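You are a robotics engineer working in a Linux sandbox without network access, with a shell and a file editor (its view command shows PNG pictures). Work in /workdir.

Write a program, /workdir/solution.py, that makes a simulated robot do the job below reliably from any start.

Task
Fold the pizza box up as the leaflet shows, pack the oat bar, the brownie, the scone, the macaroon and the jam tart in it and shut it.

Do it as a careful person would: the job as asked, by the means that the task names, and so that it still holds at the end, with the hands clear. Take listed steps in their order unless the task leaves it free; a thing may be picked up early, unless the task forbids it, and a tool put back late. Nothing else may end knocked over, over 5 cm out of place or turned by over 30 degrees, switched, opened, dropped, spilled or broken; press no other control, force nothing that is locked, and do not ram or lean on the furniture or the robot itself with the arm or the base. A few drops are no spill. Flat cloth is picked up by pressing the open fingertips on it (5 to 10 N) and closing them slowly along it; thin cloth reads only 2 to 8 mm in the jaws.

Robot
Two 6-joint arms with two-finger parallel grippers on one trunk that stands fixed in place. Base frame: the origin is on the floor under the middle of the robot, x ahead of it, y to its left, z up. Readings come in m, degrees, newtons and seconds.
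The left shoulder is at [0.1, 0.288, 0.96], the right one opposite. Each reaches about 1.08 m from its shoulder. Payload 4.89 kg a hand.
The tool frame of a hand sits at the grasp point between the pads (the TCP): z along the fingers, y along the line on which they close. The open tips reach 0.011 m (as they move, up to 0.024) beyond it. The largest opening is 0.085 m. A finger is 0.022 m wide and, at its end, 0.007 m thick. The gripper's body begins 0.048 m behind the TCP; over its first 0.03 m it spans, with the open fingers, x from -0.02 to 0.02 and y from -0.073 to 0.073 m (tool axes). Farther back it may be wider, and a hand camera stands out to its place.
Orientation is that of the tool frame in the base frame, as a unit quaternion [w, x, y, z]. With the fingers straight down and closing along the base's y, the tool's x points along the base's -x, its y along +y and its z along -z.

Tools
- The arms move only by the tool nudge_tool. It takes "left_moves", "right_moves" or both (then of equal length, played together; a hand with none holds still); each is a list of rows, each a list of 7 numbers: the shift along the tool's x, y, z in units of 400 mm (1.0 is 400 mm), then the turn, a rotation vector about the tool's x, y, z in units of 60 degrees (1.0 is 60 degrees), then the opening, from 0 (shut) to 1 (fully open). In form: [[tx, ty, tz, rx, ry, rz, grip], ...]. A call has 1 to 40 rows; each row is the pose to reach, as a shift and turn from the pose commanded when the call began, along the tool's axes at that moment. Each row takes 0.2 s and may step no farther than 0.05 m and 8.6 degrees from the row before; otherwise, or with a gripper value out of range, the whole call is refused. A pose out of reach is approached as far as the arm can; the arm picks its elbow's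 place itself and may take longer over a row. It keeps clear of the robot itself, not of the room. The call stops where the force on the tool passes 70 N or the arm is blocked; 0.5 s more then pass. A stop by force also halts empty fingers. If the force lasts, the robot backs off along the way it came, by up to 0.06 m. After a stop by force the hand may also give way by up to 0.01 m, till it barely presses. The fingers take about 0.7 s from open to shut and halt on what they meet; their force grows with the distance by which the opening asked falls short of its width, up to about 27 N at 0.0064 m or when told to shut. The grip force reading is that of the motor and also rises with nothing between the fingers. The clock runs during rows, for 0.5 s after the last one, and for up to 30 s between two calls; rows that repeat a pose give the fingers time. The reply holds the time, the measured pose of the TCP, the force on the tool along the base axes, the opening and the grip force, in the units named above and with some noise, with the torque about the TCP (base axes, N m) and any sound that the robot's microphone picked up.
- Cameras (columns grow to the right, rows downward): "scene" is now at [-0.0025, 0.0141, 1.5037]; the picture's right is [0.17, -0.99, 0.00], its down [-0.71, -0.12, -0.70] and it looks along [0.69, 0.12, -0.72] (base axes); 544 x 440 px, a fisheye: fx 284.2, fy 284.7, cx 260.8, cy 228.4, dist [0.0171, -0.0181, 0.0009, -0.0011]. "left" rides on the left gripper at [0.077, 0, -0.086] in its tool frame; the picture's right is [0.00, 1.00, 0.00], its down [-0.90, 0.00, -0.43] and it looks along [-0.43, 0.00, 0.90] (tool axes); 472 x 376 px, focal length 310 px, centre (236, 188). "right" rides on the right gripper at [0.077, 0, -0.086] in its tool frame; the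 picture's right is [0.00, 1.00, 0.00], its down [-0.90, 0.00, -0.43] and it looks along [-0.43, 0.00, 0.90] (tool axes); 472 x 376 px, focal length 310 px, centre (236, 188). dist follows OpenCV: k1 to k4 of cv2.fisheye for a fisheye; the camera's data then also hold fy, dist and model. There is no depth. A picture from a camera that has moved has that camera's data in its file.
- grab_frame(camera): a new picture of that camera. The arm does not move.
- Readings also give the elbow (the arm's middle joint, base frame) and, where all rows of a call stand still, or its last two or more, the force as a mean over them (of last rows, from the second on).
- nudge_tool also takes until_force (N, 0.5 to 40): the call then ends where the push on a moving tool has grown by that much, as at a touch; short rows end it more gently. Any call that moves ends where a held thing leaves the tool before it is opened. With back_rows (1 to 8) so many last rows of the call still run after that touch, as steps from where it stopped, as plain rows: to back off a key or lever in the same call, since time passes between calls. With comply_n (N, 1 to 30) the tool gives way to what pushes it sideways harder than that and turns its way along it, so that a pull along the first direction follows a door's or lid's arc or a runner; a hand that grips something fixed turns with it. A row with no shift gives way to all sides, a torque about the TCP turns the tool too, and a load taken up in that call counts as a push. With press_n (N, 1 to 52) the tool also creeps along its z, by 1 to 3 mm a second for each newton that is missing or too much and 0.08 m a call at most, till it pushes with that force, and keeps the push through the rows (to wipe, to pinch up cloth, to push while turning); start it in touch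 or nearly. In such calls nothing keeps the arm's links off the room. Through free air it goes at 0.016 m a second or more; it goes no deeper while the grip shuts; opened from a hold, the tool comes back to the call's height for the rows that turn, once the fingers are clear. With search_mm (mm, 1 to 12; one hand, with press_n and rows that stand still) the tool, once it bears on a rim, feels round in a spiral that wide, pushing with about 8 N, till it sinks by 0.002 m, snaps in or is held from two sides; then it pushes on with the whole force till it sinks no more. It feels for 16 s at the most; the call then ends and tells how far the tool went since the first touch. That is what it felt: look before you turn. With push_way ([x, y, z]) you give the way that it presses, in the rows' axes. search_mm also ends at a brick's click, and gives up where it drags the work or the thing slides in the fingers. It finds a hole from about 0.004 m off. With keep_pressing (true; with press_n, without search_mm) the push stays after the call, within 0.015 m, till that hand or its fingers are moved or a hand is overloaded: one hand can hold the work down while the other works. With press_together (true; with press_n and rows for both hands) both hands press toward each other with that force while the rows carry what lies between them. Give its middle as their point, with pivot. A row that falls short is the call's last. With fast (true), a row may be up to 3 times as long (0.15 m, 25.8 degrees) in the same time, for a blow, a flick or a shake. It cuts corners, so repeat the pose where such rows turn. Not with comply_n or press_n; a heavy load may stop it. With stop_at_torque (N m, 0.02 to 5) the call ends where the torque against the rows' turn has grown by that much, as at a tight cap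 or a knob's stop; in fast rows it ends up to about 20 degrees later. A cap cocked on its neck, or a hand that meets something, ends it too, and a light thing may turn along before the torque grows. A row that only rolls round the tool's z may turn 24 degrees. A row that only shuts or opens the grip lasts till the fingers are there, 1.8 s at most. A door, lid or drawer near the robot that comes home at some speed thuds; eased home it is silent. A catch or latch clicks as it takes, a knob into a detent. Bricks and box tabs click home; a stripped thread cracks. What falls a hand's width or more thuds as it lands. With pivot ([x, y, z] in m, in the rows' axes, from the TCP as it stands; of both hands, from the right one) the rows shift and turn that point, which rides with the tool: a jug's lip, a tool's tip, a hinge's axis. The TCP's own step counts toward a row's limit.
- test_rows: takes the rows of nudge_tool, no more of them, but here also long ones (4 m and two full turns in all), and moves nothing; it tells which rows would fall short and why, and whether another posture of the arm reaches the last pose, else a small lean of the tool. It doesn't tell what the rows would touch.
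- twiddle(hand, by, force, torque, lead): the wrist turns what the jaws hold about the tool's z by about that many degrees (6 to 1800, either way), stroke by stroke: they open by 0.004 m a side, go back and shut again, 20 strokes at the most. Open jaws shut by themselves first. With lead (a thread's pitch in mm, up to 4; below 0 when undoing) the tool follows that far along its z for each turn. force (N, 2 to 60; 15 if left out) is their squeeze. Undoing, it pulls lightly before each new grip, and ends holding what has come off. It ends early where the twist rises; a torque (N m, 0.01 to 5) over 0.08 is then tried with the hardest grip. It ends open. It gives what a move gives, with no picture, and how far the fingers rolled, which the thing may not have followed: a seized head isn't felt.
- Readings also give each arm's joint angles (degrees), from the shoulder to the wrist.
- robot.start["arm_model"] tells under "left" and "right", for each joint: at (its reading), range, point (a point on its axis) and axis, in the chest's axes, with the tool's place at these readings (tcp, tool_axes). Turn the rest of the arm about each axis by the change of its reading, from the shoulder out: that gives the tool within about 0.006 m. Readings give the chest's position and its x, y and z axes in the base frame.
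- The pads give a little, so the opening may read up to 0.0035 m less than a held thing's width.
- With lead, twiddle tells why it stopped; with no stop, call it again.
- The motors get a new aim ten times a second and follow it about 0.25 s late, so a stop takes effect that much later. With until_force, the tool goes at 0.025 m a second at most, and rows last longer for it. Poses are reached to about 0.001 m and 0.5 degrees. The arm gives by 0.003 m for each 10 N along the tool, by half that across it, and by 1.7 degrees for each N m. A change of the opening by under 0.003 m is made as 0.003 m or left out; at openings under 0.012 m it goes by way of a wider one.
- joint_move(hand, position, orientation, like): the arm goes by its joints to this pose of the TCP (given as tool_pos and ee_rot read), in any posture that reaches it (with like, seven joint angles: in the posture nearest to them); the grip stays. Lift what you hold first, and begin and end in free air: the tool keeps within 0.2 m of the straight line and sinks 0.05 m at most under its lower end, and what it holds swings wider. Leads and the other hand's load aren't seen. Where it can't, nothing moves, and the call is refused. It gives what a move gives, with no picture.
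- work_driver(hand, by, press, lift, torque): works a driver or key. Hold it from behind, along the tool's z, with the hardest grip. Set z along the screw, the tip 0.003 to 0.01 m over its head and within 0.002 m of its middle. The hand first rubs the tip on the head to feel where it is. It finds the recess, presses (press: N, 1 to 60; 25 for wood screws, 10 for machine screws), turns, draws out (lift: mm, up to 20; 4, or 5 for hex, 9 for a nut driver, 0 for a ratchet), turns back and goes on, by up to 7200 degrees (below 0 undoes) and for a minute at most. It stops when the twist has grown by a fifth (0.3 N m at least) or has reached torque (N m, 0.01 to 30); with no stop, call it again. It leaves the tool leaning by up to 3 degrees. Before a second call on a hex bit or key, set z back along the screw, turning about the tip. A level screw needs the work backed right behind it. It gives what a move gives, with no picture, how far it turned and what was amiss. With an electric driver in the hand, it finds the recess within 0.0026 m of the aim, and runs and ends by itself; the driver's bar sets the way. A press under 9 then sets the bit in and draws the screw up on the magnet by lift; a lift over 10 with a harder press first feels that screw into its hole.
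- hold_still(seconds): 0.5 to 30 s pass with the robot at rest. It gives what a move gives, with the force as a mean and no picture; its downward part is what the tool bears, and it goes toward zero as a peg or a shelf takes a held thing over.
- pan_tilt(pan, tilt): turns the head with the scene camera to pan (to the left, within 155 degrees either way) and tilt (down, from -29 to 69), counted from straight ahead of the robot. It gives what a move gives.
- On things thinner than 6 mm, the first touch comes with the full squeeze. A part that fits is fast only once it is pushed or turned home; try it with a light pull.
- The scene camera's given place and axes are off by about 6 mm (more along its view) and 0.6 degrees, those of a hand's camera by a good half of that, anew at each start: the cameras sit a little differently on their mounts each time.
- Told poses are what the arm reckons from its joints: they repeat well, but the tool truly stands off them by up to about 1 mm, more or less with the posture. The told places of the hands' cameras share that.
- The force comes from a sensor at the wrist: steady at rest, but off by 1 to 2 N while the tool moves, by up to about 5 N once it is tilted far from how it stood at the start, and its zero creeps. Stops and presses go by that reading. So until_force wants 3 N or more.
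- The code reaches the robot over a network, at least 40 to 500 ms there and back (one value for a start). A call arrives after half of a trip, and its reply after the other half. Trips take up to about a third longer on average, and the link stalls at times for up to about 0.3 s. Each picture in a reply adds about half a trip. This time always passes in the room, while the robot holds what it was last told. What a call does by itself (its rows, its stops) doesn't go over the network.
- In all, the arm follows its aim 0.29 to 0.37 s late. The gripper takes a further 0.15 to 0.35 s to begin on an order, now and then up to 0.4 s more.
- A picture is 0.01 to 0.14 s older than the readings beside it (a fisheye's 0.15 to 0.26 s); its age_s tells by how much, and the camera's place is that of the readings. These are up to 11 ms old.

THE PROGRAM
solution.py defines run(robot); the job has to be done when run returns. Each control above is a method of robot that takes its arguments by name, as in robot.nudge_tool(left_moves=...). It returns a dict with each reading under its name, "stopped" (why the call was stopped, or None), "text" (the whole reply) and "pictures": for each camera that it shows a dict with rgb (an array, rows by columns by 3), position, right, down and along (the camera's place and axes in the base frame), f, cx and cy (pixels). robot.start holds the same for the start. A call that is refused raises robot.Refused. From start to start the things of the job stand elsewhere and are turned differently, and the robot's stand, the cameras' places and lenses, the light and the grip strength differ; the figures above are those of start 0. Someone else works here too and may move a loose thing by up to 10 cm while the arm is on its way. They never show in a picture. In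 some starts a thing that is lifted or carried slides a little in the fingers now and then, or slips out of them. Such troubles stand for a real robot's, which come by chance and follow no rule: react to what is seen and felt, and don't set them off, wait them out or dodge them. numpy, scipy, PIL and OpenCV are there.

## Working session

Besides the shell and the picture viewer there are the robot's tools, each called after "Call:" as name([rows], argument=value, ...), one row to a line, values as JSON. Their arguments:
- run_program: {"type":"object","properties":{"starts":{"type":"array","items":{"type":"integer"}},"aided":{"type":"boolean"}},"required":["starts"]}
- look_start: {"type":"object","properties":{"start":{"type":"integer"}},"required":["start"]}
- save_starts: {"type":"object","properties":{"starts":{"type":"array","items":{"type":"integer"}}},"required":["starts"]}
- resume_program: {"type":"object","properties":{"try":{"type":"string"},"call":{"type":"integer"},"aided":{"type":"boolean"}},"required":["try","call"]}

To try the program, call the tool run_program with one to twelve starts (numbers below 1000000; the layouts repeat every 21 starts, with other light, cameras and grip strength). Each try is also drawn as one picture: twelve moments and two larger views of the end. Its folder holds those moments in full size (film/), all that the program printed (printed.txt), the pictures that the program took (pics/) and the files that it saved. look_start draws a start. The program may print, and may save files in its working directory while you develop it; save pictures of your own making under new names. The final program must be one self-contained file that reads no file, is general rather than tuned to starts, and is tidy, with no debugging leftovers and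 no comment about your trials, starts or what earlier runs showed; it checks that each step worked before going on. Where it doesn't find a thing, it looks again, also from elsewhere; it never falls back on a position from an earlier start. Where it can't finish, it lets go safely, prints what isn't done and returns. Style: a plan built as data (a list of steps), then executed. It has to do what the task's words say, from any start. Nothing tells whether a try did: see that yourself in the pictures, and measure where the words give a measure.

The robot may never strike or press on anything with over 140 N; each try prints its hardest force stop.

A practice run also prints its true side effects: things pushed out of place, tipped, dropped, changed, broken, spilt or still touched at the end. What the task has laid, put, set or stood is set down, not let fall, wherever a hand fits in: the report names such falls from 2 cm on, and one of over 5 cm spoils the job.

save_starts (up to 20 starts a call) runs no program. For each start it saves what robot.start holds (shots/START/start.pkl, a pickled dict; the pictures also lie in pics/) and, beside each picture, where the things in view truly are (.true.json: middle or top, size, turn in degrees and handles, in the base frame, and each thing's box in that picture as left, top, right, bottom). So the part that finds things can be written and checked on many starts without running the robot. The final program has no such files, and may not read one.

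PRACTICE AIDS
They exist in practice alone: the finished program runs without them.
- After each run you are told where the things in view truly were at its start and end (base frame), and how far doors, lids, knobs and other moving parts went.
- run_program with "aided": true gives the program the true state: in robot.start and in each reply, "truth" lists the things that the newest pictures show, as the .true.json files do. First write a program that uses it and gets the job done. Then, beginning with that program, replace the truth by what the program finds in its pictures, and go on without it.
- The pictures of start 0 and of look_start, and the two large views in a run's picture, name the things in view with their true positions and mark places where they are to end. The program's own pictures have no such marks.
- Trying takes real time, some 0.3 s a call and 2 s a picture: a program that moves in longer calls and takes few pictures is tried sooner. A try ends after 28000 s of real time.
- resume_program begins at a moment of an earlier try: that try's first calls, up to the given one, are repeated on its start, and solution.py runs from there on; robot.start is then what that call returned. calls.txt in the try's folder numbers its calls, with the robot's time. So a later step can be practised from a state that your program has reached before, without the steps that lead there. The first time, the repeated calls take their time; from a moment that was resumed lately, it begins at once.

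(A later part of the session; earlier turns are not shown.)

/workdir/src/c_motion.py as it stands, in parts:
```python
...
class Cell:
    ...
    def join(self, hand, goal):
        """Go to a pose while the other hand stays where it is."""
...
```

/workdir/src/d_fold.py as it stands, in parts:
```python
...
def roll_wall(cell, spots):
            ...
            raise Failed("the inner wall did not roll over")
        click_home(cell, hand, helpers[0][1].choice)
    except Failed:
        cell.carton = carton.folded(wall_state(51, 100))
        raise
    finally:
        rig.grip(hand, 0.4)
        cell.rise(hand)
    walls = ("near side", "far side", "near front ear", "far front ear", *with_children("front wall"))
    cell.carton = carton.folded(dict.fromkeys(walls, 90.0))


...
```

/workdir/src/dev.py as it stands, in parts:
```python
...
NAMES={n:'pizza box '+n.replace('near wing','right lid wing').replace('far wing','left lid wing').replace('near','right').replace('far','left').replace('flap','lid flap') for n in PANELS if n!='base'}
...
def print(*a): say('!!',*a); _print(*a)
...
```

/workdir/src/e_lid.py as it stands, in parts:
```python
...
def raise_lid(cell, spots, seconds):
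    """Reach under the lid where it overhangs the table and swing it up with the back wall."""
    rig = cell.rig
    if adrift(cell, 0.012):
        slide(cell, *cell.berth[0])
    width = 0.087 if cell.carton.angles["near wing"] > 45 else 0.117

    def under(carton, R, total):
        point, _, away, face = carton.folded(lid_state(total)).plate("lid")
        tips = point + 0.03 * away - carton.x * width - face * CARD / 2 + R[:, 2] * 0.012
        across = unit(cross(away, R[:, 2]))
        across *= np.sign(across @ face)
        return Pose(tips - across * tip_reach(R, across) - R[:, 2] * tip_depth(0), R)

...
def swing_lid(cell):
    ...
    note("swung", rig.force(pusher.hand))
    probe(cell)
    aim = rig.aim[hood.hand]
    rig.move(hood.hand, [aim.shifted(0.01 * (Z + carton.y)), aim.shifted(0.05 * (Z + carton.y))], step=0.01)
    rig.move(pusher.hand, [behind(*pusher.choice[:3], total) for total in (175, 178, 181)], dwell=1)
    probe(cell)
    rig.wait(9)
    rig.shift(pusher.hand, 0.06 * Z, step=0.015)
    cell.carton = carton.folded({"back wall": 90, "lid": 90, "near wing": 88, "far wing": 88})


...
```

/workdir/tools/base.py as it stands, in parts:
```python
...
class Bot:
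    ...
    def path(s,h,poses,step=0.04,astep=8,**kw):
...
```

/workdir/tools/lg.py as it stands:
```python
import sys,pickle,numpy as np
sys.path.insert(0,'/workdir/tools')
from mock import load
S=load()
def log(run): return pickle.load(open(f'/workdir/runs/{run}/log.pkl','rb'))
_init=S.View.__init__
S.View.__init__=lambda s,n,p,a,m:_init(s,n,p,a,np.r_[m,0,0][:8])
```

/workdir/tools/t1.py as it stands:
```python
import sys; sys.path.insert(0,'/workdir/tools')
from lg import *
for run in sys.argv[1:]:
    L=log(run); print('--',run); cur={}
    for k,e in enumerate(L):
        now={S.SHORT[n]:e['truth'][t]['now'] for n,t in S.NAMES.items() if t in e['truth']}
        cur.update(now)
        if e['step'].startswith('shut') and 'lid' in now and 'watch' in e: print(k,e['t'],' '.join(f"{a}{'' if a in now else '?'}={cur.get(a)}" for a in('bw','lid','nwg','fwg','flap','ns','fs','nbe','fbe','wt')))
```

```bash
cd /workdir && python3 tools/t1.py 051_start105 051_start106 051_start110 051_start111 051_start112 051_start113 051_start114 051_start116 051_start125; sed -n '/== shut/,$p' runs/051_start110/trace.txt | cut -c1-220 | head -70
```

```text
-- 051_start105
85 1426.7 bw?=37.4 lid=54.1 nwg=92.4 fwg?=88.2 flap=92.1 ns=89.1 fs=89.1 nbe=88.9 fbe?=89.6 wt=88.3
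87 1443.8 bw?=37.4 lid=54.1 nwg=92.4 fwg=88.1 flap=92.1 ns=89.1 fs?=89.1 nbe=88.9 fbe?=89.6 wt=88.3
88 1447.7 bw?=37.4 lid=54.1 nwg=92.4 fwg=88.1 flap=92.1 ns=89.1 fs?=89.1 nbe=88.9 fbe?=89.6 wt=88.3
90 1497.8 bw?=51.0 lid=55.0 nwg=90.7 fwg?=88.1 flap=92.1 ns=90.6 fs=90.1 nbe=89.2 fbe?=89.6 wt=88.2
92 1515.1 bw?=51.0 lid=55.0 nwg=90.7 fwg=88.1 flap=92.1 ns=90.6 fs?=90.1 nbe=89.2 fbe?=89.6 wt=88.2
93 1520.0 bw=51.3 lid=55.0 nwg=90.7 fwg=88.1 flap=92.1 ns=90.6 fs?=90.1 nbe=89.2 fbe?=89.6 wt=88.2
95 1574.5 bw=90.1 lid=88.9 nwg=89.7 fwg=88.3 flap=92.1 ns=90.6 fs?=90.1 nbe=90.0 fbe?=89.6 wt=88.1
-- 051_start106
89 1487.7 bw=37.1 lid=-0.7 nwg=93.1 fwg=85.5 flap=93.6 ns=89.1 fs?=89.1 nbe=90.2 fbe=90.0 wt=87.0
91 1534.9 bw?=37.1 lid=54.4 nwg=93.1 fwg?=85.5 flap=93.7 ns=89.1 fs=89.1 nbe=89.0 fbe?=90.0 wt=86.8
93 1550.5 bw?=37.1 lid=54.4 nwg=93.1 fwg=85.8 flap=93.7 ns=89.1 fs?=89.1 nbe=89.0 fbe?=90.0 wt=86.8
94 1553.9 bw?=37.1 lid=54.4 nwg=93.1 fwg=85.8 flap=93.7 ns=89.1 fs?=89.1 nbe=89.0 fbe?=90.0 wt=86.8
96 1599.7 bw=90.3 lid=88.8 nwg=92.9 fwg=88.0 flap=93.7 ns=91.4 fs?=89.1 nbe=90.0 fbe?=90.0 wt=86.7
-- 051_start110
-- 051_start111
81 1378.1 bw=37.7 lid=-0.6 nwg=92.2 fwg=88.2 flap=90.6 ns=89.3 fs?=89.3 nbe=90.6 fbe=90.1 wt=89.4
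83 1427.0 bw?=37.7 lid=54.7 nwg=92.2 fwg?=88.2 flap=90.8 ns=89.2 fs=89.3 nbe=88.7 fbe?=90.1 wt=89.2
85 1443.0 bw?=37.7 lid=54.7 nwg=92.2 fwg=88.2 flap=90.8 ns=89.2 fs?=89.3 nbe=88.7 fbe?=90.1 wt=89.2
86 1446.5 bw?=37.7 lid=54.7 nwg=92.2 fwg=88.2 flap=90.8 ns=89.2 fs?=89.3 nbe=88.7 fbe?=90.1 wt=89.2
88 1491.5 bw?=51.3 lid=57.3 nwg=88.7 fwg?=88.2 flap=90.8 ns=90.6 fs=89.9 nbe=89.2 fbe?=90.1 wt=89.0
90 1507.4 bw?=51.3 lid=57.6 nwg=88.7 fwg=87.9 flap=90.8 ns=90.6 fs?=89.9 nbe=89.2 fbe?=90.1 wt=89.0
91 1513.7 bw=54.1 lid=57.6 nwg=88.7 fwg=87.9 flap=90.8 ns=90.6 fs=89.9 nbe=89.2 fbe?=90.1 wt=89.0
93 1564.5 bw=86.9 lid=86.5 nwg=87.9 fwg?=87.9 flap=90.7 ns=89.7 fs=90.9 nbe=89.4 fbe?=90.1 wt=88.6
-- 051_start112
-- 051_start113
79 1451.5 bw=37.8 lid=-0.6 nwg=97.4 fwg?=88.3 flap?=92.6 ns=89.2 fs?=89.2 nbe=90.7 fbe=89.4 wt=88.9
81 1504.5 bw?=37.8 lid=54.7 nwg=97.3 fwg?=88.3 flap=92.6 ns=89.2 fs=89.2 nbe=88.3 fbe?=89.4 wt=88.7
83 1523.8 bw?=37.8 lid=54.7 nwg=97.3 fwg=88.2 flap=92.6 ns?=89.2 fs=89.2 nbe?=88.3 fbe=88.5 wt=88.7
84 1536.8 bw=51.1 lid=54.7 nwg=97.3 fwg=88.2 flap=92.6 ns=89.2 fs?=89.2 nbe=88.3 fbe?=88.5 wt=88.7
86 1594.4 bw?=51.1 lid=57.4 nwg=97.2 fwg?=88.2 flap=92.6 ns=91.1 fs=90.4 nbe=89.0 fbe?=88.5 wt=88.6
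88 1614.2 bw=54.0 lid=57.1 nwg=97.2 fwg=88.4 flap=92.6 ns=91.1 fs=90.4 nbe=89.0 fbe?=88.5 wt=88.6
89 1617.8 bw=54.0 lid=57.1 nwg=97.2 fwg=88.4 flap=92.6 ns=91.1 fs=90.4 nbe=89.0 fbe?=88.5 wt=88.6
91 1674.5 bw?=54.0 lid=57.8 nwg=96.9 fwg?=88.4 flap=92.6 ns=91.0 fs=90.4 nbe=89.0 fbe?=88.5 wt=88.5
93 1693.1 bw?=54.0 lid=58.4 nwg=96.9 fwg=88.4 flap=92.6 ns=91.0 fs?=90.4 nbe=89.0 fbe?=88.5 wt=88.5
94 1706.2 bw=54.3 lid=58.4 nwg=96.9 fwg=88.4 flap=92.6 ns=91.0 fs?=90.4 nbe=89.0 fbe=88.6 wt=88.5
96 1758.2 bw=89.4 lid=87.8 nwg=96.8 fwg=88.5 flap=92.6 ns=90.9 fs=91.5 nbe?=89.0 fbe?=88.6 wt=88.2
-- 051_start114
81 1473.2 bw=37.6 lid=-0.6 nwg=92.2 fwg?=89.7 flap?=91.8 ns=89.2 fs?=89.1 nbe=90.2 fbe=90.0 wt=88.0
83 1526.4 bw?=37.6 lid=54.4 nwg=92.2 fwg?=89.7 flap=91.8 ns=89.1 fs=89.1 nbe=88.5 fbe?=90.0 wt=87.8
85 1545.0 bw?=37.6 lid=54.4 nwg=92.2 fwg=89.7 flap=91.8 ns=89.1 fs?=89.1 nbe=88.5 fbe?=90.0 wt=87.8
86 1549.3 bw?=37.6 lid=54.4 nwg=92.2 fwg=89.7 flap=91.8 ns=89.1 fs=89.1 nbe?=88.5 fbe?=90.0 wt=87.8
88 1601.1 bw?=51.0 lid=54.7 nwg=87.9 fwg?=89.7 flap=91.8 ns=89.8 fs=89.7 nbe=88.8 fbe?=90.0 wt=87.6
90 1623.7 bw=36.8 lid=68.6 nwg=87.9 fwg=87.9 flap=100.5 ns=89.8 fs=89.7 nbe=88.8 fbe?=90.0 wt=87.6
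91 1633.7 bw?=36.8 lid=54.1 nwg=87.9 fwg=87.9 flap=92.5 ns=89.8 fs?=89.7 nbe=88.8 fbe?=90.0 wt=87.6
93 1648.3 bw=42.6 lid=54.1 nwg=87.9 fwg=87.9 flap=92.5 ns=89.8 fs?=89.7 nbe=88.8 fbe?=90.0 wt=87.6
94 1654.6 bw?=42.6 lid=54.1 nwg=87.9 fwg=87.9 flap=92.5 ns=89.8 fs?=89.7 nbe=88.8 fbe?=90.0 wt=87.6
96 1668.8 bw=42.6 lid=53.0 nwg=87.9 fwg=87.9 flap=92.5 ns=89.8 fs=89.7 nbe=88.8 fbe?=90.0 wt=87.6
97 1674.9 bw?=42.6 lid=53.0 nwg=87.9 fwg=87.9 flap=92.5 ns=89.8 fs?=89.7 nbe=88.8 fbe?=90.0 wt=87.6
-- 051_start116
78 1356.2 bw=37.5 lid=-0.7 nwg=90.7 fwg=89.5 flap=90.2 ns=88.6 fs?=88.6 nbe=90.3 fbe=90.0 wt=76.0
80 1405.6 bw?=37.5 lid=57.2 nwg=90.7 fwg?=89.5 flap=90.5 ns=89.1 fs?=88.6 nbe=88.8 fbe?=90.0 wt=76.0
82 1422.8 bw?=37.5 lid=56.5 nwg=90.7 fwg=89.4 flap=90.5 ns=89.1 fs?=88.6 nbe=88.7 fbe?=90.0 wt=76.0
83 1429.3 bw=53.8 lid=56.5 nwg=90.7 fwg=89.4 flap=90.5 ns=89.1 fs=89.1 nbe=88.7 fbe?=90.0 wt=76.0
85 1481.0 bw?=53.8 lid=54.5 nwg=88.0 fwg?=89.4 flap=90.5 ns=90.0 fs?=89.1 nbe=88.5 fbe?=90.0 wt=75.9
87 1498.2 bw?=53.8 lid=54.5 nwg=88.0 fwg=88.1 flap=90.5 ns=90.0 fs?=89.1 nbe=88.5 fbe?=90.0 wt=75.9
88 1504.1 bw=46.4 lid=59.5 nwg=88.0 fwg=88.1 flap=90.5 ns=90.0 fs=90.1 nbe=88.5 fbe?=90.0 wt=75.9
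90 1556.0 bw?=51.7 lid=55.3 nwg=88.5 fwg?=88.1 flap=90.5 ns=90.5 fs?=90.1 nbe=89.2 fbe?=90.0 wt=75.7
92 1578.4 bw?=51.7 lid=55.3 nwg=88.5 fwg=88.2 flap=90.5 ns=90.5 fs?=90.1 nbe=89.2 fbe?=90.0 wt=75.7
93 1581.4 bw=51.3 lid=55.3 nwg=88.5 fwg=88.2 flap=90.5 ns=90.5 fs?=90.1 nbe=89.2 fbe?=90.0 wt=75.7
95 1635.2 bw?=51.3 lid=57.5 nwg=87.9 fwg?=88.2 flap=90.5 ns=89.7 fs?=90.2 nbe=88.4 fbe?=90.0 wt=75.6
97 1652.6 bw?=51.3 lid=58.2 nwg=87.9 fwg=87.9 flap=90.5 ns=89.7 fs?=90.2 nbe=88.4 fbe?=90.0 wt=75.6
98 1658.7 bw=54.3 lid=58.2 nwg=87.9 fwg=87.9 flap=90.5 ns=89.7 fs=89.8 nbe=88.4 fbe?=90.0 wt=75.6
-- 051_start125
79 1396.8 bw=37.3 lid=-0.7 nwg=90.8 fwg?=92.2 flap?=89.6 ns=88.6 fs?=88.6 nbe=90.5 fbe=90.0 wt=74.5
81 1448.8 bw=79.3 lid=58.7 nwg=90.7 fwg=91.9 flap=90.0 ns?=88.6 fs=89.2 nbe=88.8 fbe=88.8 wt=74.5
83 1467.0 bw=51.7 lid=64.1 nwg=90.7 fwg=91.8 flap=89.9 ns?=88.6 fs=89.1 nbe=88.2 fbe=88.3 wt=74.5
84 1470.9 bw?=51.7 lid=63.5 nwg=90.7 fwg=91.8 flap=89.9 ns=89.1 fs?=89.1 nbe=88.2 fbe?=88.3 wt=74.5
85 1473.8 bw=51.5 lid=60.1 nwg=90.7 fwg=91.8 flap=89.9 ns=89.1 fs?=89.1 nbe=88.2 fbe?=88.3 wt=74.5
87 1525.7 bw=50.0 lid=90.3 nwg=97.8 fwg?=91.8 flap=89.7 ns=88.3 fs=88.3 nbe=167.8 fbe=166.7 wt=74.2
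89 1543.3 bw?=50.0 lid=61.2 nwg=90.9 fwg=92.2 flap=89.7 ns=88.3 fs?=88.3 nbe=103.5 fbe?=166.7 wt=74.2
90 1549.0 bw?=50.0 lid=61.2 nwg=90.9 fwg=92.2 flap=89.7 ns=88.3 fs?=88.3 nbe=103.5 fbe?=166.7 wt=74.2
92 1563.7 bw?=50.0 lid=61.2 nwg=90.9 fwg=92.2 flap=89.7 ns=88.3 fs?=88.3 nbe=103.5 fbe?=166.7 wt=74.2
93 1573.8 bw=24.3 lid=61.2 nwg=90.9 fwg=92.2 flap=89.7 ns=88.3 fs?=88.3 nbe=103.5 fbe=103.5 wt=74.2
94 1583.3 bw?=24.3 lid=56.4 nwg=90.9 fwg=92.2 flap=88.6 ns=88.3 fs=88.3 nbe=103.5 fbe?=103.5 wt=74.2
96 1639.6 bw=64.2 lid=106.6 nwg=107.6 fwg?=92.2 flap=88.5 ns=88.2 fs=88.2 nbe=172.0 fbe=172.0 wt=74.2
```

View /workdir/start0/pics/000_scene.png

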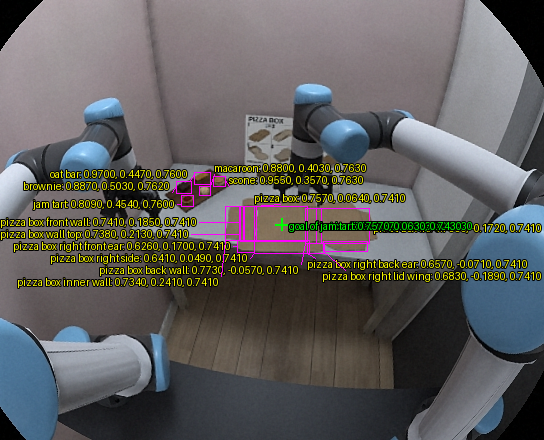

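```bash
cd /workdir && sed -n '/== shut/,$p' runs/051_start105/trace.txt | grep -v 'hold_still\|grab_frame\|join<' | cut -c1-200 | head -70; sed -n '/== shut/,$p' runs/051_start106/trace.txt | grep -v 'hold_still\|grab_frame\|join<' | cut -c1-200 | head -60
```

```text
== shut the lid
     look 83 left ok moved [ 1.2 -0.4] err [-0.1  0.8] 0.1 {'bw': 36, 'lid': 3}
587 1378.2 left park<make_way<swing_lid<shut_lid n12  p[0.4408, 0.4193, 1.0398] F[-0.1, -0.1, 0.3] w0.0852 g0.0 oF[0.0, -1.0, 0.0]  
     glance left True 0.0009
592 1390.8 left swing_lid<shut_lid n3  p[0.7382, 0.2356, 0.8182] F[0.3, 1.0, 0.9] w0.0 g36.2 oF[-7.0, -1.0, 0.0]  
593 1393.2 left press<swing_lid<shut_lid n8 {'press_n': 22, 'keep_pressing': True} p[0.7384, 0.2356, 0.8134] F[-5.2, 0.6, 21.2] w0.0 g35.4 oF[-7.0, -1.0, 0.0]  
   # hood left [ 0.0003 -0.0001 -0.0016]
594 1395.0 right swing_lid<shut_lid n4  p[0.6844, -0.0733, 0.7943] F[-7.1, -1.1, -0.3] w0.0 g35.1 oF[-5.0, 1.0, 21.0]  
595 1404.6 right swing_lid<shut_lid n40 {'until_force': 26} p[0.69, 0.0647, 0.8393] F[-2.8, -1.8, 3.2] w0.0 g35.1 oF[-3.0, 2.0, 23.0]  
596 1407.1 right swing_lid<shut_lid n7 {'until_force': 26} p[0.6901, 0.0818, 0.8283] F[-2.1, -1.4, 2.4] w0.0 g35.2 oF[-3.0, 1.0, 23.0]  
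   # swung [-2.1 -1.4  2.4]
597 1409.6 left swing_lid<shut_lid n8  p[0.738, 0.2858, 0.8534] F[0.0, 0.3, -0.3] w0.0 g36.5 oF[-4.0, -2.0, 3.0]  
598 1411.2 right swing_lid<shut_lid n4  p[0.6906, 0.0826, 0.8199] F[-2.5, -1.9, 2.2] w0.0 g35.5 oF[0.0, 0.0, 0.0]  
600 1423.5 right swing_lid<shut_lid n4  p[0.6908, 0.0828, 0.8789] F[-3.2, -1.5, 1.0] w0.0 g35.1 oF[0.0, 0.0, 0.0]  
     true {'lid': 54, 'nbe': 89}
     look 85 right ok moved [2.1 0.1] err [1.5 0.4] -0.1 {'lid': 52, 'bw': 53}
!! shut the lid: the lid did not stay shut
604 1431.6 left park<find_again n15  p[0.4426, 0.4208, 1.2412] F[-0.4, -0.2, 0.1] w0.0 g36.2 oF[-1.0, -2.0, 0.0]  
605 1436.0 right park<find_again n18  p[0.4387, -0.4191, 1.2387] F[-0.3, -0.8, 0.4] w0.0848 g0.2 oF[-0.0, 0.0, 0.0]  
606 1437.2 pan_tilt head_view<find_again
     look 87 left ok moved [ 0.6 -1.4] err [0.9 0.2] -0.2 
     look 88 left ok moved [0.4 0.1] err [1.3 0.3] -0.3 {'bw': 51, 'lid': 54}
     true {'bw': 51}
     glance left True 0.0007
619 1461.3 left swing_lid<shut_lid n3  p[0.7414, 0.2349, 0.818] F[0.1, 0.7, 0.8] w0.0 g35.1 oF[-7.0, -1.0, 0.0]  
620 1463.7 left press<swing_lid<shut_lid n8 {'press_n': 22, 'keep_pressing': True} p[0.7415, 0.235, 0.814] F[-5.6, 0.1, 22.7] w0.0 g34.6 oF[-6.0, -1.0, 0.0]  
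   # hood left [ 0.0009 -0.0008 -0.001 ]
621 1465.4 right swing_lid<shut_lid n4  p[0.6849, -0.0731, 0.7946] F[-6.7, -0.8, 0.2] w0.0 g36.3 oF[-5.0, 0.0, 20.0]  
622 1475.8 right swing_lid<shut_lid n40 {'until_force': 26} p[0.6917, 0.0649, 0.8388] F[-3.2, -1.6, 1.5] w0.0 g36.5 oF[-4.0, 1.0, 22.0]  
623 1478.4 right swing_lid<shut_lid n7 {'until_force': 26} p[0.6924, 0.082, 0.8284] F[-2.7, -3.0, 2.3] w0.0 g36.2 oF[-4.0, 1.0, 22.0]  
   # swung [-2.7 -3.   2.3]
624 1480.8 left swing_lid<shut_lid n8  p[0.7413, 0.2857, 0.854] F[0.2, 0.3, -0.4] w0.0 g35.7 oF[-3.0, -2.0, 2.0]  
625 1482.4 right swing_lid<shut_lid n4  p[0.6929, 0.0834, 0.8191] F[-1.9, -1.6, 2.2] w0.0 g36.6 oF[0.0, 0.0, -0.0]  
627 1494.6 right swing_lid<shut_lid n4  p[0.6923, 0.0831, 0.88] F[-3.0, -1.4, 0.7] w0.0 g36.7 oF[0.0, 0.0, -0.0]  
     true {'nwg': 91}
     look 90 right ok moved [ 0.9 -0.8] err [ 1.7 -0.4] 0.0 {'lid': 52, 'bw': 54}
!! shut the lid: the lid did not stay shut
631 1502.6 left park<find_again n15  p[0.4408, 0.4192, 1.2398] F[-0.2, 0.0, -0.2] w0.0 g35.0 oF[-1.0, -2.0, 0.0]  
632 1507.1 right park<find_again n18  p[0.4384, -0.419, 1.2401] F[-0.2, -0.5, 0.9] w0.0852 g0.1 oF[-0.0, 0.0, -0.0]  
633 1508.3 pan_tilt head_view<find_again
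     look 92 left ok moved [ 0.  -2.3] err [ 0.  -0.6] -0.1 
     look 93 left ok moved [0.6 1.1] err [0.6 0.8] -0.1 {'bw': 52, 'lid': 54}
642 1524.7 left park<make_way<swing_lid<shut_lid n12  p[0.4395, 0.418, 1.0381] F[-0.4, -0.2, -0.2] w0.0852 g0.1 oF[-0.0, -1.0, 0.0]  
     glance left True 0.0008
647 1539.4 left swing_lid<shut_lid n3  p[0.7404, 0.2362, 0.818] F[0.3, 0.6, 1.0] w0.0 g34.9 oF[-7.0, -1.0, 0.0]  
648 1541.8 left press<swing_lid<shut_lid n8 {'press_n': 22, 'keep_pressing': True} p[0.7404, 0.2365, 0.813] F[-4.9, 0.3, 21.3] w0.0 g34.6 oF[-7.0, -1.0, 0.0]  
   # hood left [ 0.      0.0006 -0.002 ]
649 1543.5 right swing_lid<shut_lid n4  p[0.6857, -0.0728, 0.7945] F[-6.5, -1.2, 0.4] w0.0 g36.6 oF[-5.0, -0.0, 21.0]  
650 1553.0 right swing_lid<shut_lid n40 {'until_force': 26} p[0.6918, 0.0655, 0.839] F[-3.4, -2.8, 1.6] w0.0 g36.5 oF[-2.0, 1.0, 20.0]  
651 1555.5 right swing_lid<shut_lid n7 {'until_force': 26} p[0.6916, 0.0818, 0.8284] F[-3.8, -2.0, 2.5] w0.0 g36.4 oF[-3.0, 2.0, 23.0]  
   # swung [-3.8 -2.   2.5]
652 1557.9 left swing_lid<shut_lid n8  p[0.7407, 0.2868, 0.853] F[0.5, 0.4, -0.1] w0.0 g34.8 oF[-3.0, -2.0, 3.0]  
653 1559.8 right swing_lid<shut_lid n4  p[0.6922, 0.0831, 0.8199] F[-2.5, -1.1, 2.4] w0.0 g36.0 oF[0.0, 0.0, 0.0]  
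655 1571.0 right swing_lid<shut_lid n4  p[0.6922, 0.0829, 0.8796] F[-2.7, -1.8, 0.7] w0.0 g36.6 oF[0.0, 0.0, 0.0]  
     true {'bw': 90, 'lid': 89}
     look 95 left ok moved [ 0.2 -0.6] err [ 0.3 -0.3] 0.1 {'lid': 91, 'bw': 92}
== take the hands away
659 1577.7 left park<clear_hands n10  p[0.441, 0.4197, 1.0386] F[-0.3, 0.6, -0.2] w0.0852 g0.1 oF[-3.0, -2.0, 1.0]  
660 1582.0 right park<clear_hands n17  p[0.4379, -0.4193, 1.0402] F[0.0, -1.2, 0.8] w0.0 g36.4 oF[-0.0, 0.0, -0.0]  
!! The box is folded, packed and shut.
== shut the lid
     look 89 left ok moved [-1.2  0.5] err [ 1.1 -0.7] 0.0 {'bw': 35, 'lid': 5}
650 1492.3 left park<make_way<swing_lid<shut_lid n13  p[0.4256, 0.3212, 1.0397] F[0.1, 1.2, -0.6] w0.0851 g0.1 oF[-0.0, 0.0, -0.0]  
     glance left True 0.0005
655 1501.1 left swing_lid<shut_lid n3  p[0.689, 0.2341, 0.8186] F[0.6, 1.5, 0.6] w0.0 g33.0 oF[2.0, -1.0, -2.0]  
656 1503.5 left press<swing_lid<shut_lid n8 {'press_n': 22, 'keep_pressing': True} p[0.689, 0.2342, 0.8148] F[-4.9, 0.7, 21.9] w0.0 g31.5 oF[2.0, -1.0, -2.0]  
   # hood left [ 0.0001  0.0003 -0.001 ]
657 1505.0 right swing_lid<shut_lid n4  p[0.64, -0.0744, 0.7952] F[1.7, -1.0, -1.5] w0.0 g32.4 oF[-4.0, 1.0, 21.0]  
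658 1514.4 right swing_lid<shut_lid n40 {'until_force': 26} p[0.6446, 0.0642, 0.841] F[0.5, -0.8, 2.6] w0.0 g32.2 oF[-2.0, 2.0, 21.0]  
659 1516.9 right swing_lid<shut_lid n7 {'until_force': 26} p[0.6449, 0.0808, 0.829] F[1.0, -1.9, 1.1] w0.0 g31.9 oF[-2.0, 2.0, 21.0]  
   # swung [ 1.  -1.9  1.1]
660 1519.2 left swing_lid<shut_lid n8  p[0.6889, 0.2838, 0.8554] F[0.6, 1.5, 0.0] w0.0 g32.7 oF[0.0, -1.0, 1.0]  
661 1520.8 right swing_lid<shut_lid n4  p[0.6452, 0.0815, 0.8211] F[0.9, 0.8, 1.3] w0.0 g32.2 oF[1.0, 2.0, 0.0]  
663 1531.9 right swing_lid<shut_lid n4  p[0.6449, 0.0812, 0.8799] F[1.1, -0.2, -1.1] w0.0 g32.2 oF[1.0, 2.0, -0.0]  
     true {'lid': 54, 'nbe': 89}
     look 91 right ok moved [ 1.1 -1. ] err [ 1.4 -1.9] 0.4 {'lid': 51, 'bw': 55}
!! shut the lid: the lid did not stay shut
667 1539.2 left park<find_again n14  p[0.4254, 0.3201, 1.2391] F[0.3, 1.3, -0.6] w0.0 g32.9 oF[0.0, 0.0, -1.0]  
668 1543.5 right park<find_again n18  p[0.44, -0.4188, 1.2402] F[-0.3, 0.1, -1.0] w0.0851 g0.0 oF[1.0, 2.0, -1.0]  
669 1544.6 pan_tilt head_view<find_again
     look 93 left ok moved [-1.6 -0.8] err [ 2.1 -0.8] 0.2 
     look 94 left ok moved [-0.3  0.6] err [ 1.8 -0.2] 0.2 {'bw': 54, 'lid': 52}
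     true {'bw': 52}
     glance left True 0.0011
682 1564.8 left swing_lid<shut_lid n3  p[0.691, 0.2346, 0.8189] F[0.6, 1.7, 0.4] w0.0 g32.5 oF[2.0, -1.0, -1.0]  
683 1567.2 left press<swing_lid<shut_lid n8 {'press_n': 22, 'keep_pressing': True} p[0.6912, 0.2348, 0.8145] F[-5.0, 1.5, 21.6] w0.0 g31.1 oF[2.0, -1.0, -2.0]  
   # hood left [-0.      0.0004 -0.0013]
684 1568.7 right swing_lid<shut_lid n4  p[0.6395, -0.0736, 0.7958] F[2.0, -0.7, -1.8] w0.0 g31.1 oF[-4.0, 1.0, 21.0]  
685 1579.0 right swing_lid<shut_lid n40 {'until_force': 26} p[0.6456, 0.0647, 0.8397] F[0.4, 0.0, 0.3] w0.0 g30.9 oF[-2.0, 3.0, 21.0]  
686 1581.5 right swing_lid<shut_lid n7 {'until_force': 26} p[0.6457, 0.0815, 0.8286] F[0.8, -1.5, 0.8] w0.0 g30.7 oF[-2.0, 4.0, 21.0]  
   # swung [ 0.8 -1.5  0.8]
687 1583.9 left swing_lid<shut_lid n8  p[0.691, 0.2845, 0.8549] F[0.8, 1.5, -0.1] w0.0 g32.5 oF[1.0, -1.0, 0.0]  
688 1585.4 right swing_lid<shut_lid n4  p[0.6463, 0.083, 0.8199] F[1.2, -1.1, 1.3] w0.0 g30.6 oF[1.0, 2.0, 0.0]  
690 1596.5 right swing_lid<shut_lid n4  p[0.6461, 0.0829, 0.8797] F[1.1, -0.3, -1.5] w0.0 g30.7 oF[1.0, 2.0, 0.0]  
     true {'bw': 90, 'lid': 89, 'ns': 91, 'fwg': 88}
     look 96 left ok moved [ 0.2 -1.1] err [ 1.6 -1.3] 0.2 {'lid': 90, 'bw': 92}
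== take the hands away
694 1602.3 left park<clear_hands n8  p[0.4257, 0.3204, 1.0411] F[0.4, 1.7, 0.1] w0.0851 g0.1 oF[1.0, 0.0, -1.0]  
695 1606.6 right park<clear_hands n17  p[0.4404, -0.4182, 1.0396] F[-0.5, 0.1, -1.0] w0.0 g31.0 oF[0.0, 1.0, -0.0]  
!! The box is folded, packed and shut.
```

```bash
cd /workdir && ls runs/051_start106 runs/051_start106/film; tail -5 runs/051_start106/calls.txt; python3 - <<'E'
import sys; sys.path.insert(0,'/workdir/tools')
from lg import *
L=log('051_start106')
for k,v in L[-1]['truth'].items(): print(k,{a:b for a,b in v.items() if a not in('name','box')})
E
grep -l heard runs/0[45]*/trace.txt | head -30; for r in runs/047_start* runs/048* runs/049* runs/050*; do echo $r; sed -n '/== shut/,$p' $r/trace.txt | grep 'heard\|true\|!!' | cut -c1-200; done
```

```text
runs/051_start106:
calls.txt
film
film.png
log.pkl
pics
printed.txt
snaps.pkl
solution.py
trace.txt

runs/051_start106/film:
00_0s.png
01_38s.png
02_118s.png
03_207s.png
04_329s.png
05_518s.png
06_796s.png
07_946s.png
08_1172s.png
09_1278s.png
10_1465s.png
11_1607s.png
691 1598.6 s nudge_tool
692 1599.7 s hold_still
693 1599.8 s grab_frame
694 1602.3 s nudge_tool
695 1606.6 s nudge_tool
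pizza box {'centre': [0.691, 0.129, 0.741], 'size': [0.183, 0.193, 0.003], 'yaw': 180.0, 'tilt': 0, 'foot_top_z': [0.74, 0.743]}
oat bar {'centre': [0.691, 0.071, 0.753], 'size': [0.066, 0.036, 0.02], 'yaw': 180.0, 'tilt': 0, 'foot_top_z': [0.743, 0.763]}
pizza box inside {'top': [0.691, 0.127, 0.743], 'size': [0.156, 0.156], 'yaw': 180.0}
brownie {'centre': [0.691, 0.123, 0.755], 'size': [0.046, 0.046, 0.024], 'yaw': -90.0, 'tilt': 0, 'foot_top_z': [0.743, 0.767]}
scone {'centre': [0.636, 0.131, 0.756], 'size': [0.05, 0.051, 0.025], 'yaw': -83.0, 'tilt': 0, 'foot_top_z': [0.743, 0.768]}
macaroon {'centre': [0.744, 0.131, 0.756], 'size': [0.044, 0.044, 0.026], 'yaw': -73.0, 'tilt': 0, 'foot_top_z': [0.743, 0.769]}
jam tart {'centre': [0.691, 0.181, 0.753], 'size': [0.049, 0.049, 0.02], 'yaw': 167.0, 'tilt': 0, 'foot_top_z': [0.743, 0.762]}
pizza box lid {'centre': [0.691, 0.124, 0.793], 'moves': 'turns', 'axis': [-1.0, 0.0, 0.0], 'pivot': [0.69, 0.032, 0.791], 'now': 88.8, 'shut_open': [90.0, 0.0]}
pizza box right lid wing {'centre': [0.605, 0.128, 0.773], 'handles': [[0.605, 0.14, 0.759]], 'moves': 'turns', 'axis': [0.0, -1.0, -0.02], 'pivot': [0.604, 0.125, 0.793], 'now': 92.9, 'shut_open': [90.0, 0.0]}
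pizza box right back ear {'centre': [0.627, 0.036, 0.766], 'handles': [[0.649, 0.036, 0.761]], 'moves': 'turns', 'axis': [0.02, 0.0, 1.0], 'pivot': [0.599, 0.036, 0.767], 'now': 90.0, 'shut_open': [90.0, 0.0]}
pizza box right side {'centre': [0.6, 0.129, 0.767], 'moves': 'turns', 'axis': [0.0, 1.0, 0.0], 'pivot': [0.599, 0.129, 0.741], 'now': 91.4, 'shut_open': [90.0, 0.0]}
pizza box back wall {'centre': [0.69, 0.032, 0.767], 'moves': 'turns', 'axis': [-1.0, 0.0, 0.0], 'pivot': [0.69, 0.032, 0.741], 'now': 90.3, 'shut_open': [90.0, 0.0]}
pizza box wall top {'centre': [0.691, 0.222, 0.792], 'moves': 'turns', 'axis': [1.0, 0.0, 0.0], 'pivot': [0.691, 0.226, 0.791], 'now': 86.7, 'shut_open': [90.0, 0.0]}
pizza box lid flap {'centre': [0.691, 0.214, 0.774], 'handles': [[0.691, 0.214, 0.76]], 'moves': 'turns', 'axis': [-1.0, 0.0, 0.0], 'pivot': [0.691, 0.215, 0.794], 'now': 93.7, 'shut_open': [90.0, 0.0]}
pizza box left lid wing {'centre': [0.778, 0.127, 0.773], 'handles': [[0.779, 0.139, 0.759]], 'moves': 'turns', 'axis': [0.0, 1.0, 0.02], 'pivot': [0.778, 0.124, 0.793], 'now': 88.0, 'shut_open': [90.0, 0.0]}
pizza box inner wall {'centre': [0.691, 0.219, 0.767], 'handles': [[0.691, 0.218, 0.751]], 'moves': 'turns', 'axis': [1.0, 0.0, 0.0], 'pivot': [0.691, 0.219, 0.792], 'now': 92.5, 'shut_open': [90.0, 0.0]}
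runs/042_start10/trace.txt
runs/042_start20/trace.txt
runs/050_start5/trace.txt
runs/051_start105/trace.txt
runs/051_start106/trace.txt
runs/051_start108/trace.txt
runs/051_start110/trace.txt
runs/051_start111/trace.txt
runs/051_start112/trace.txt
runs/051_start113/trace.txt
runs/051_start114/trace.txt
runs/051_start116/trace.txt
runs/051_start121/trace.txt
runs/051_start125/trace.txt
runs/047_start2
runs/047_start3
runs/047_start4
runs/047_start5
runs/047_start6
runs/048_start5
runs/049_start5
runs/050_start14
runs/050_start5
     true {'lid': 24, 'fwg': 78}
     true {'bw': 62}
     true {'lid': 19}
     true {'bw': 43}
     true {'wt': 86, 'iw': 93}
     true {'lid': 24}
     true {'lid': 29}
     true {'bw': 40}
     true {'lid': 18}
     true {'wt': 83, 'iw': 96}
     true {'lid': 22}
     true {'lid': 19}
     true {'bw': 43, 'fwg': 75}
     true {'wt': 82, 'iw': 98}
     true {'lid': 22}
     true {'lid': 20}
     true {'bw': 45}
```

```bash
cd /workdir && python3 - <<'E'
import sys,glob,os; sys.path.insert(0,'/workdir/tools')
from lg import *
for r in sorted(glob.glob('runs/051*'))+['runs/050_start5']:
    L=log(os.path.basename(r)); print('--',r)
    for n in ('near wing','far wing','flap','near side','far side','back wall'):
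        seq=[];last=None
        for k,e in enumerate(L):
            t=e['truth'].get(S.NAMES[n])
            if t and (last is None or abs(t['now']-last)>0.25) and t['now']>30:
                last=t['now']; seq.append(f"{last}({e['step'].replace('fold the ','').replace('the ','')[:10]})")
        print('  ',n,' '.join(seq[:12]))
E
```

```text
-- runs/051_start105
   near wing 92.6(near wing ) 90.7(shut lid) 89.7(shut lid)
   far wing 88.3(far wing u)
   flap 92.2(flap up)
   near side 81.4(near side ) 81.7(far back e) 81.0(roll front) 89.7(bring lid ) 89.4(near wing ) 89.1(shut lid) 90.6(shut lid)
   far side 81.2(far side u) 81.5(stand fron) 81.1(roll front) 89.7(bring lid ) 89.4(near wing ) 89.1(shut lid) 90.1(shut lid)
   back wall 37.4(pack oat b) 51.0(shut lid) 51.3(shut lid) 90.1(shut lid)
-- runs/051_start106
   near wing 93.4(near wing ) 93.1(flap up)
   far wing 85.8(far wing u) 85.5(pack oat b) 85.8(shut lid) 88.0(shut lid)
   flap 93.7(flap up)
   near side 80.3(near side ) 80.7(far back e) 80.2(roll front) 89.8(bring lid ) 89.5(far wing u) 89.2(flap up) 91.4(shut lid)
   far side 82.4(far side u) 82.7(stand fron) 82.0(roll front) 89.8(bring lid ) 89.5(far wing u) 89.2(flap up)
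   back wall 38.3(push box f) 37.1(pack oat b) 52.2(shut lid) 90.3(shut lid)
-- runs/051_start108
   near wing 90.8(near wing )
   far wing 91.5(far wing u)
   flap 91.7(flap up)
   near side 81.0(near side ) 81.4(far back e) 79.9(roll front) 89.4(bring lid ) 89.1(far wing u)
   far side 80.8(far side u) 81.2(stand fron) 78.7(roll front) 89.4(bring lid ) 89.1(far wing u)
   back wall 37.1(push box f)
-- runs/051_start110
   near wing 95.1(near wing )
   far wing 85.1(far wing u)
   flap 92.7(flap up)
   near side 80.7(near side ) 81.1(far back e) 80.6(roll front) 89.6(bring lid ) 89.3(far wing u)
   far side 82.2(far side u) 82.6(stand fron) 81.9(roll front) 89.6(bring lid ) 89.3(far wing u)
   back wall 37.2(push box f)
-- runs/051_start111
   near wing 92.3(near wing ) 88.7(shut lid) 87.9(shut lid)
   far wing 88.3(far wing u) 87.9(shut lid)
   flap 90.7(flap up)
   near side 80.5(near side ) 80.8(far back e) 80.3(roll front) 89.8(bring lid ) 89.5(far wing u) 89.2(shut lid) 90.6(shut lid) 89.7(shut lid)
   far side 82.0(far side u) 82.4(stand fron) 81.8(roll front) 89.8(bring lid ) 89.5(far wing u) 89.9(shut lid) 90.9(shut lid)
   back wall 37.7(pack oat b) 51.3(shut lid) 54.1(shut lid) 86.9(shut lid)
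-- runs/051_start112
   near wing 
   far wing 
   flap 
   near side 80.5(near side ) 80.8(far back e) 80.2(roll front) 89.9(roll front) 89.6(roll front)
   far side 81.7(far side u) 82.1(stand fron) 81.5(roll front) 89.9(roll front) 89.6(roll front)
   back wall 
-- runs/051_start113
   near wing 92.4(near wing ) 97.6(near wing ) 97.3(shut lid) 96.9(shut lid)
   far wing 88.4(far wing u)
   flap 92.7(flap up)
   near side 81.2(near side ) 80.1(draw blank) 81.4(near back ) 80.9(roll front) 89.6(bring lid ) 89.3(near wing ) 91.1(shut lid)
   far side 81.1(far side u) 81.5(stand fron) 81.0(roll front) 89.6(bring lid ) 89.3(near wing ) 90.4(shut lid) 91.5(shut lid)
   back wall 37.8(pack oat b) 51.1(shut lid) 54.0(shut lid) 54.3(shut lid) 89.4(shut lid)
-- runs/051_start114
   near wing 92.4(near wing ) 87.9(shut lid)
   far wing 89.9(far wing u) 87.9(shut lid)
   flap 91.9(flap up) 100.5(shut lid) 92.5(shut lid)
   near side 82.8(near side ) 81.6(draw blank) 83.0(near back ) 82.4(roll front) 89.6(bring lid ) 89.3(far wing u) 89.8(shut lid)
   far side 80.9(far side u) 81.2(stand fron) 80.5(roll front) 89.6(bring lid ) 89.3(far wing u) 89.7(shut lid)
   back wall 38.4(push box f) 37.7(push box f) 51.0(shut lid) 36.8(shut lid) 42.6(shut lid)
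-- runs/051_start116
   near wing 90.9(near wing ) 88.0(shut lid) 88.5(shut lid) 87.9(shut lid)
   far wing 89.6(far wing u) 88.1(shut lid)
   flap 90.2(flap up) 90.5(shut lid)
   near side 80.7(near side ) 81.1(far back e) 80.4(roll front) 88.9(bring lid ) 88.6(far wing u) 89.1(shut lid) 90.0(shut lid) 90.5(shut lid) 89.7(shut lid)
   far side 80.6(far side u) 80.9(stand fron) 80.5(roll front) 88.9(bring lid ) 88.6(far wing u) 89.1(shut lid) 90.1(shut lid) 89.8(shut lid)
   back wall 37.5(push box f) 53.8(shut lid) 46.4(shut lid) 51.7(shut lid) 51.3(shut lid) 54.3(shut lid)
-- runs/051_start119
   near wing 
   far wing 
   flap 
   near side 82.9(near side ) 82.3(draw blank) 83.1(near back )
   far side 81.2(far side u)
   back wall 
-- runs/051_start121
   near wing 90.0(near wing ) 89.2(shut lid)
   far wing 91.4(far wing u) 91.1(shut lid) 81.6(shut lid)
   flap 90.0(flap up) 90.3(shut lid) 87.4(shut lid) 89.1(shut lid) 83.9(shut lid)
   near side 79.7(near side ) 80.1(far back e) 79.6(roll front) 89.4(bring lid ) 89.1(far wing u)
   far side 81.2(far side u) 81.6(stand fron) 81.0(roll front) 89.4(bring lid ) 89.1(far wing u) 88.8(shut lid)
   back wall 38.4(push box f) 37.6(push box f) 79.4(shut lid) 54.0(shut lid) 49.8(shut lid) 45.9(shut lid) 48.2(shut lid)
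-- runs/051_start125
   near wing 90.9(near wing ) 97.8(shut lid) 90.9(shut lid) 107.6(shut lid)
   far wing 92.3(far wing u) 91.9(shut lid) 92.2(shut lid)
   flap 89.7(flap up) 90.0(shut lid) 89.7(shut lid) 88.6(shut lid)
   near side 80.9(near side ) 79.3(draw blank) 81.1(near back ) 80.7(roll front) 88.8(bring lid ) 89.1(shut lid) 88.3(shut lid)
   far side 81.2(far side u) 81.6(stand fron) 81.1(roll front) 88.8(bring lid ) 89.2(shut lid) 88.3(shut lid)
   back wall 38.0(push box f) 37.3(push box f) 79.3(shut lid) 51.7(shut lid) 50.0(shut lid) 64.2(shut lid)
-- runs/050_start5
   near wing 85.0(near wing ) 84.7(shut lid)
   far wing 81.5(far wing u) 77.6(shut lid) 76.1(shut lid) 75.1(shut lid) 74.5(shut lid)
   flap 92.0(flap up) 91.7(shut lid)
   near side 81.1(near side ) 81.4(far back e) 80.8(roll front) 89.6(bring lid ) 89.3(far wing u) 89.0(shut lid)
   far side 81.2(far side u) 81.6(stand fron) 81.1(roll front) 89.6(bring lid ) 89.3(far wing u) 89.0(shut lid) 88.7(shut lid)
   back wall 37.5(pack oat b) 62.0(shut lid) 42.6(shut lid) 42.0(shut lid) 39.9(shut lid) 42.7(shut lid) 42.4(shut lid) 44.7(shut lid)
```

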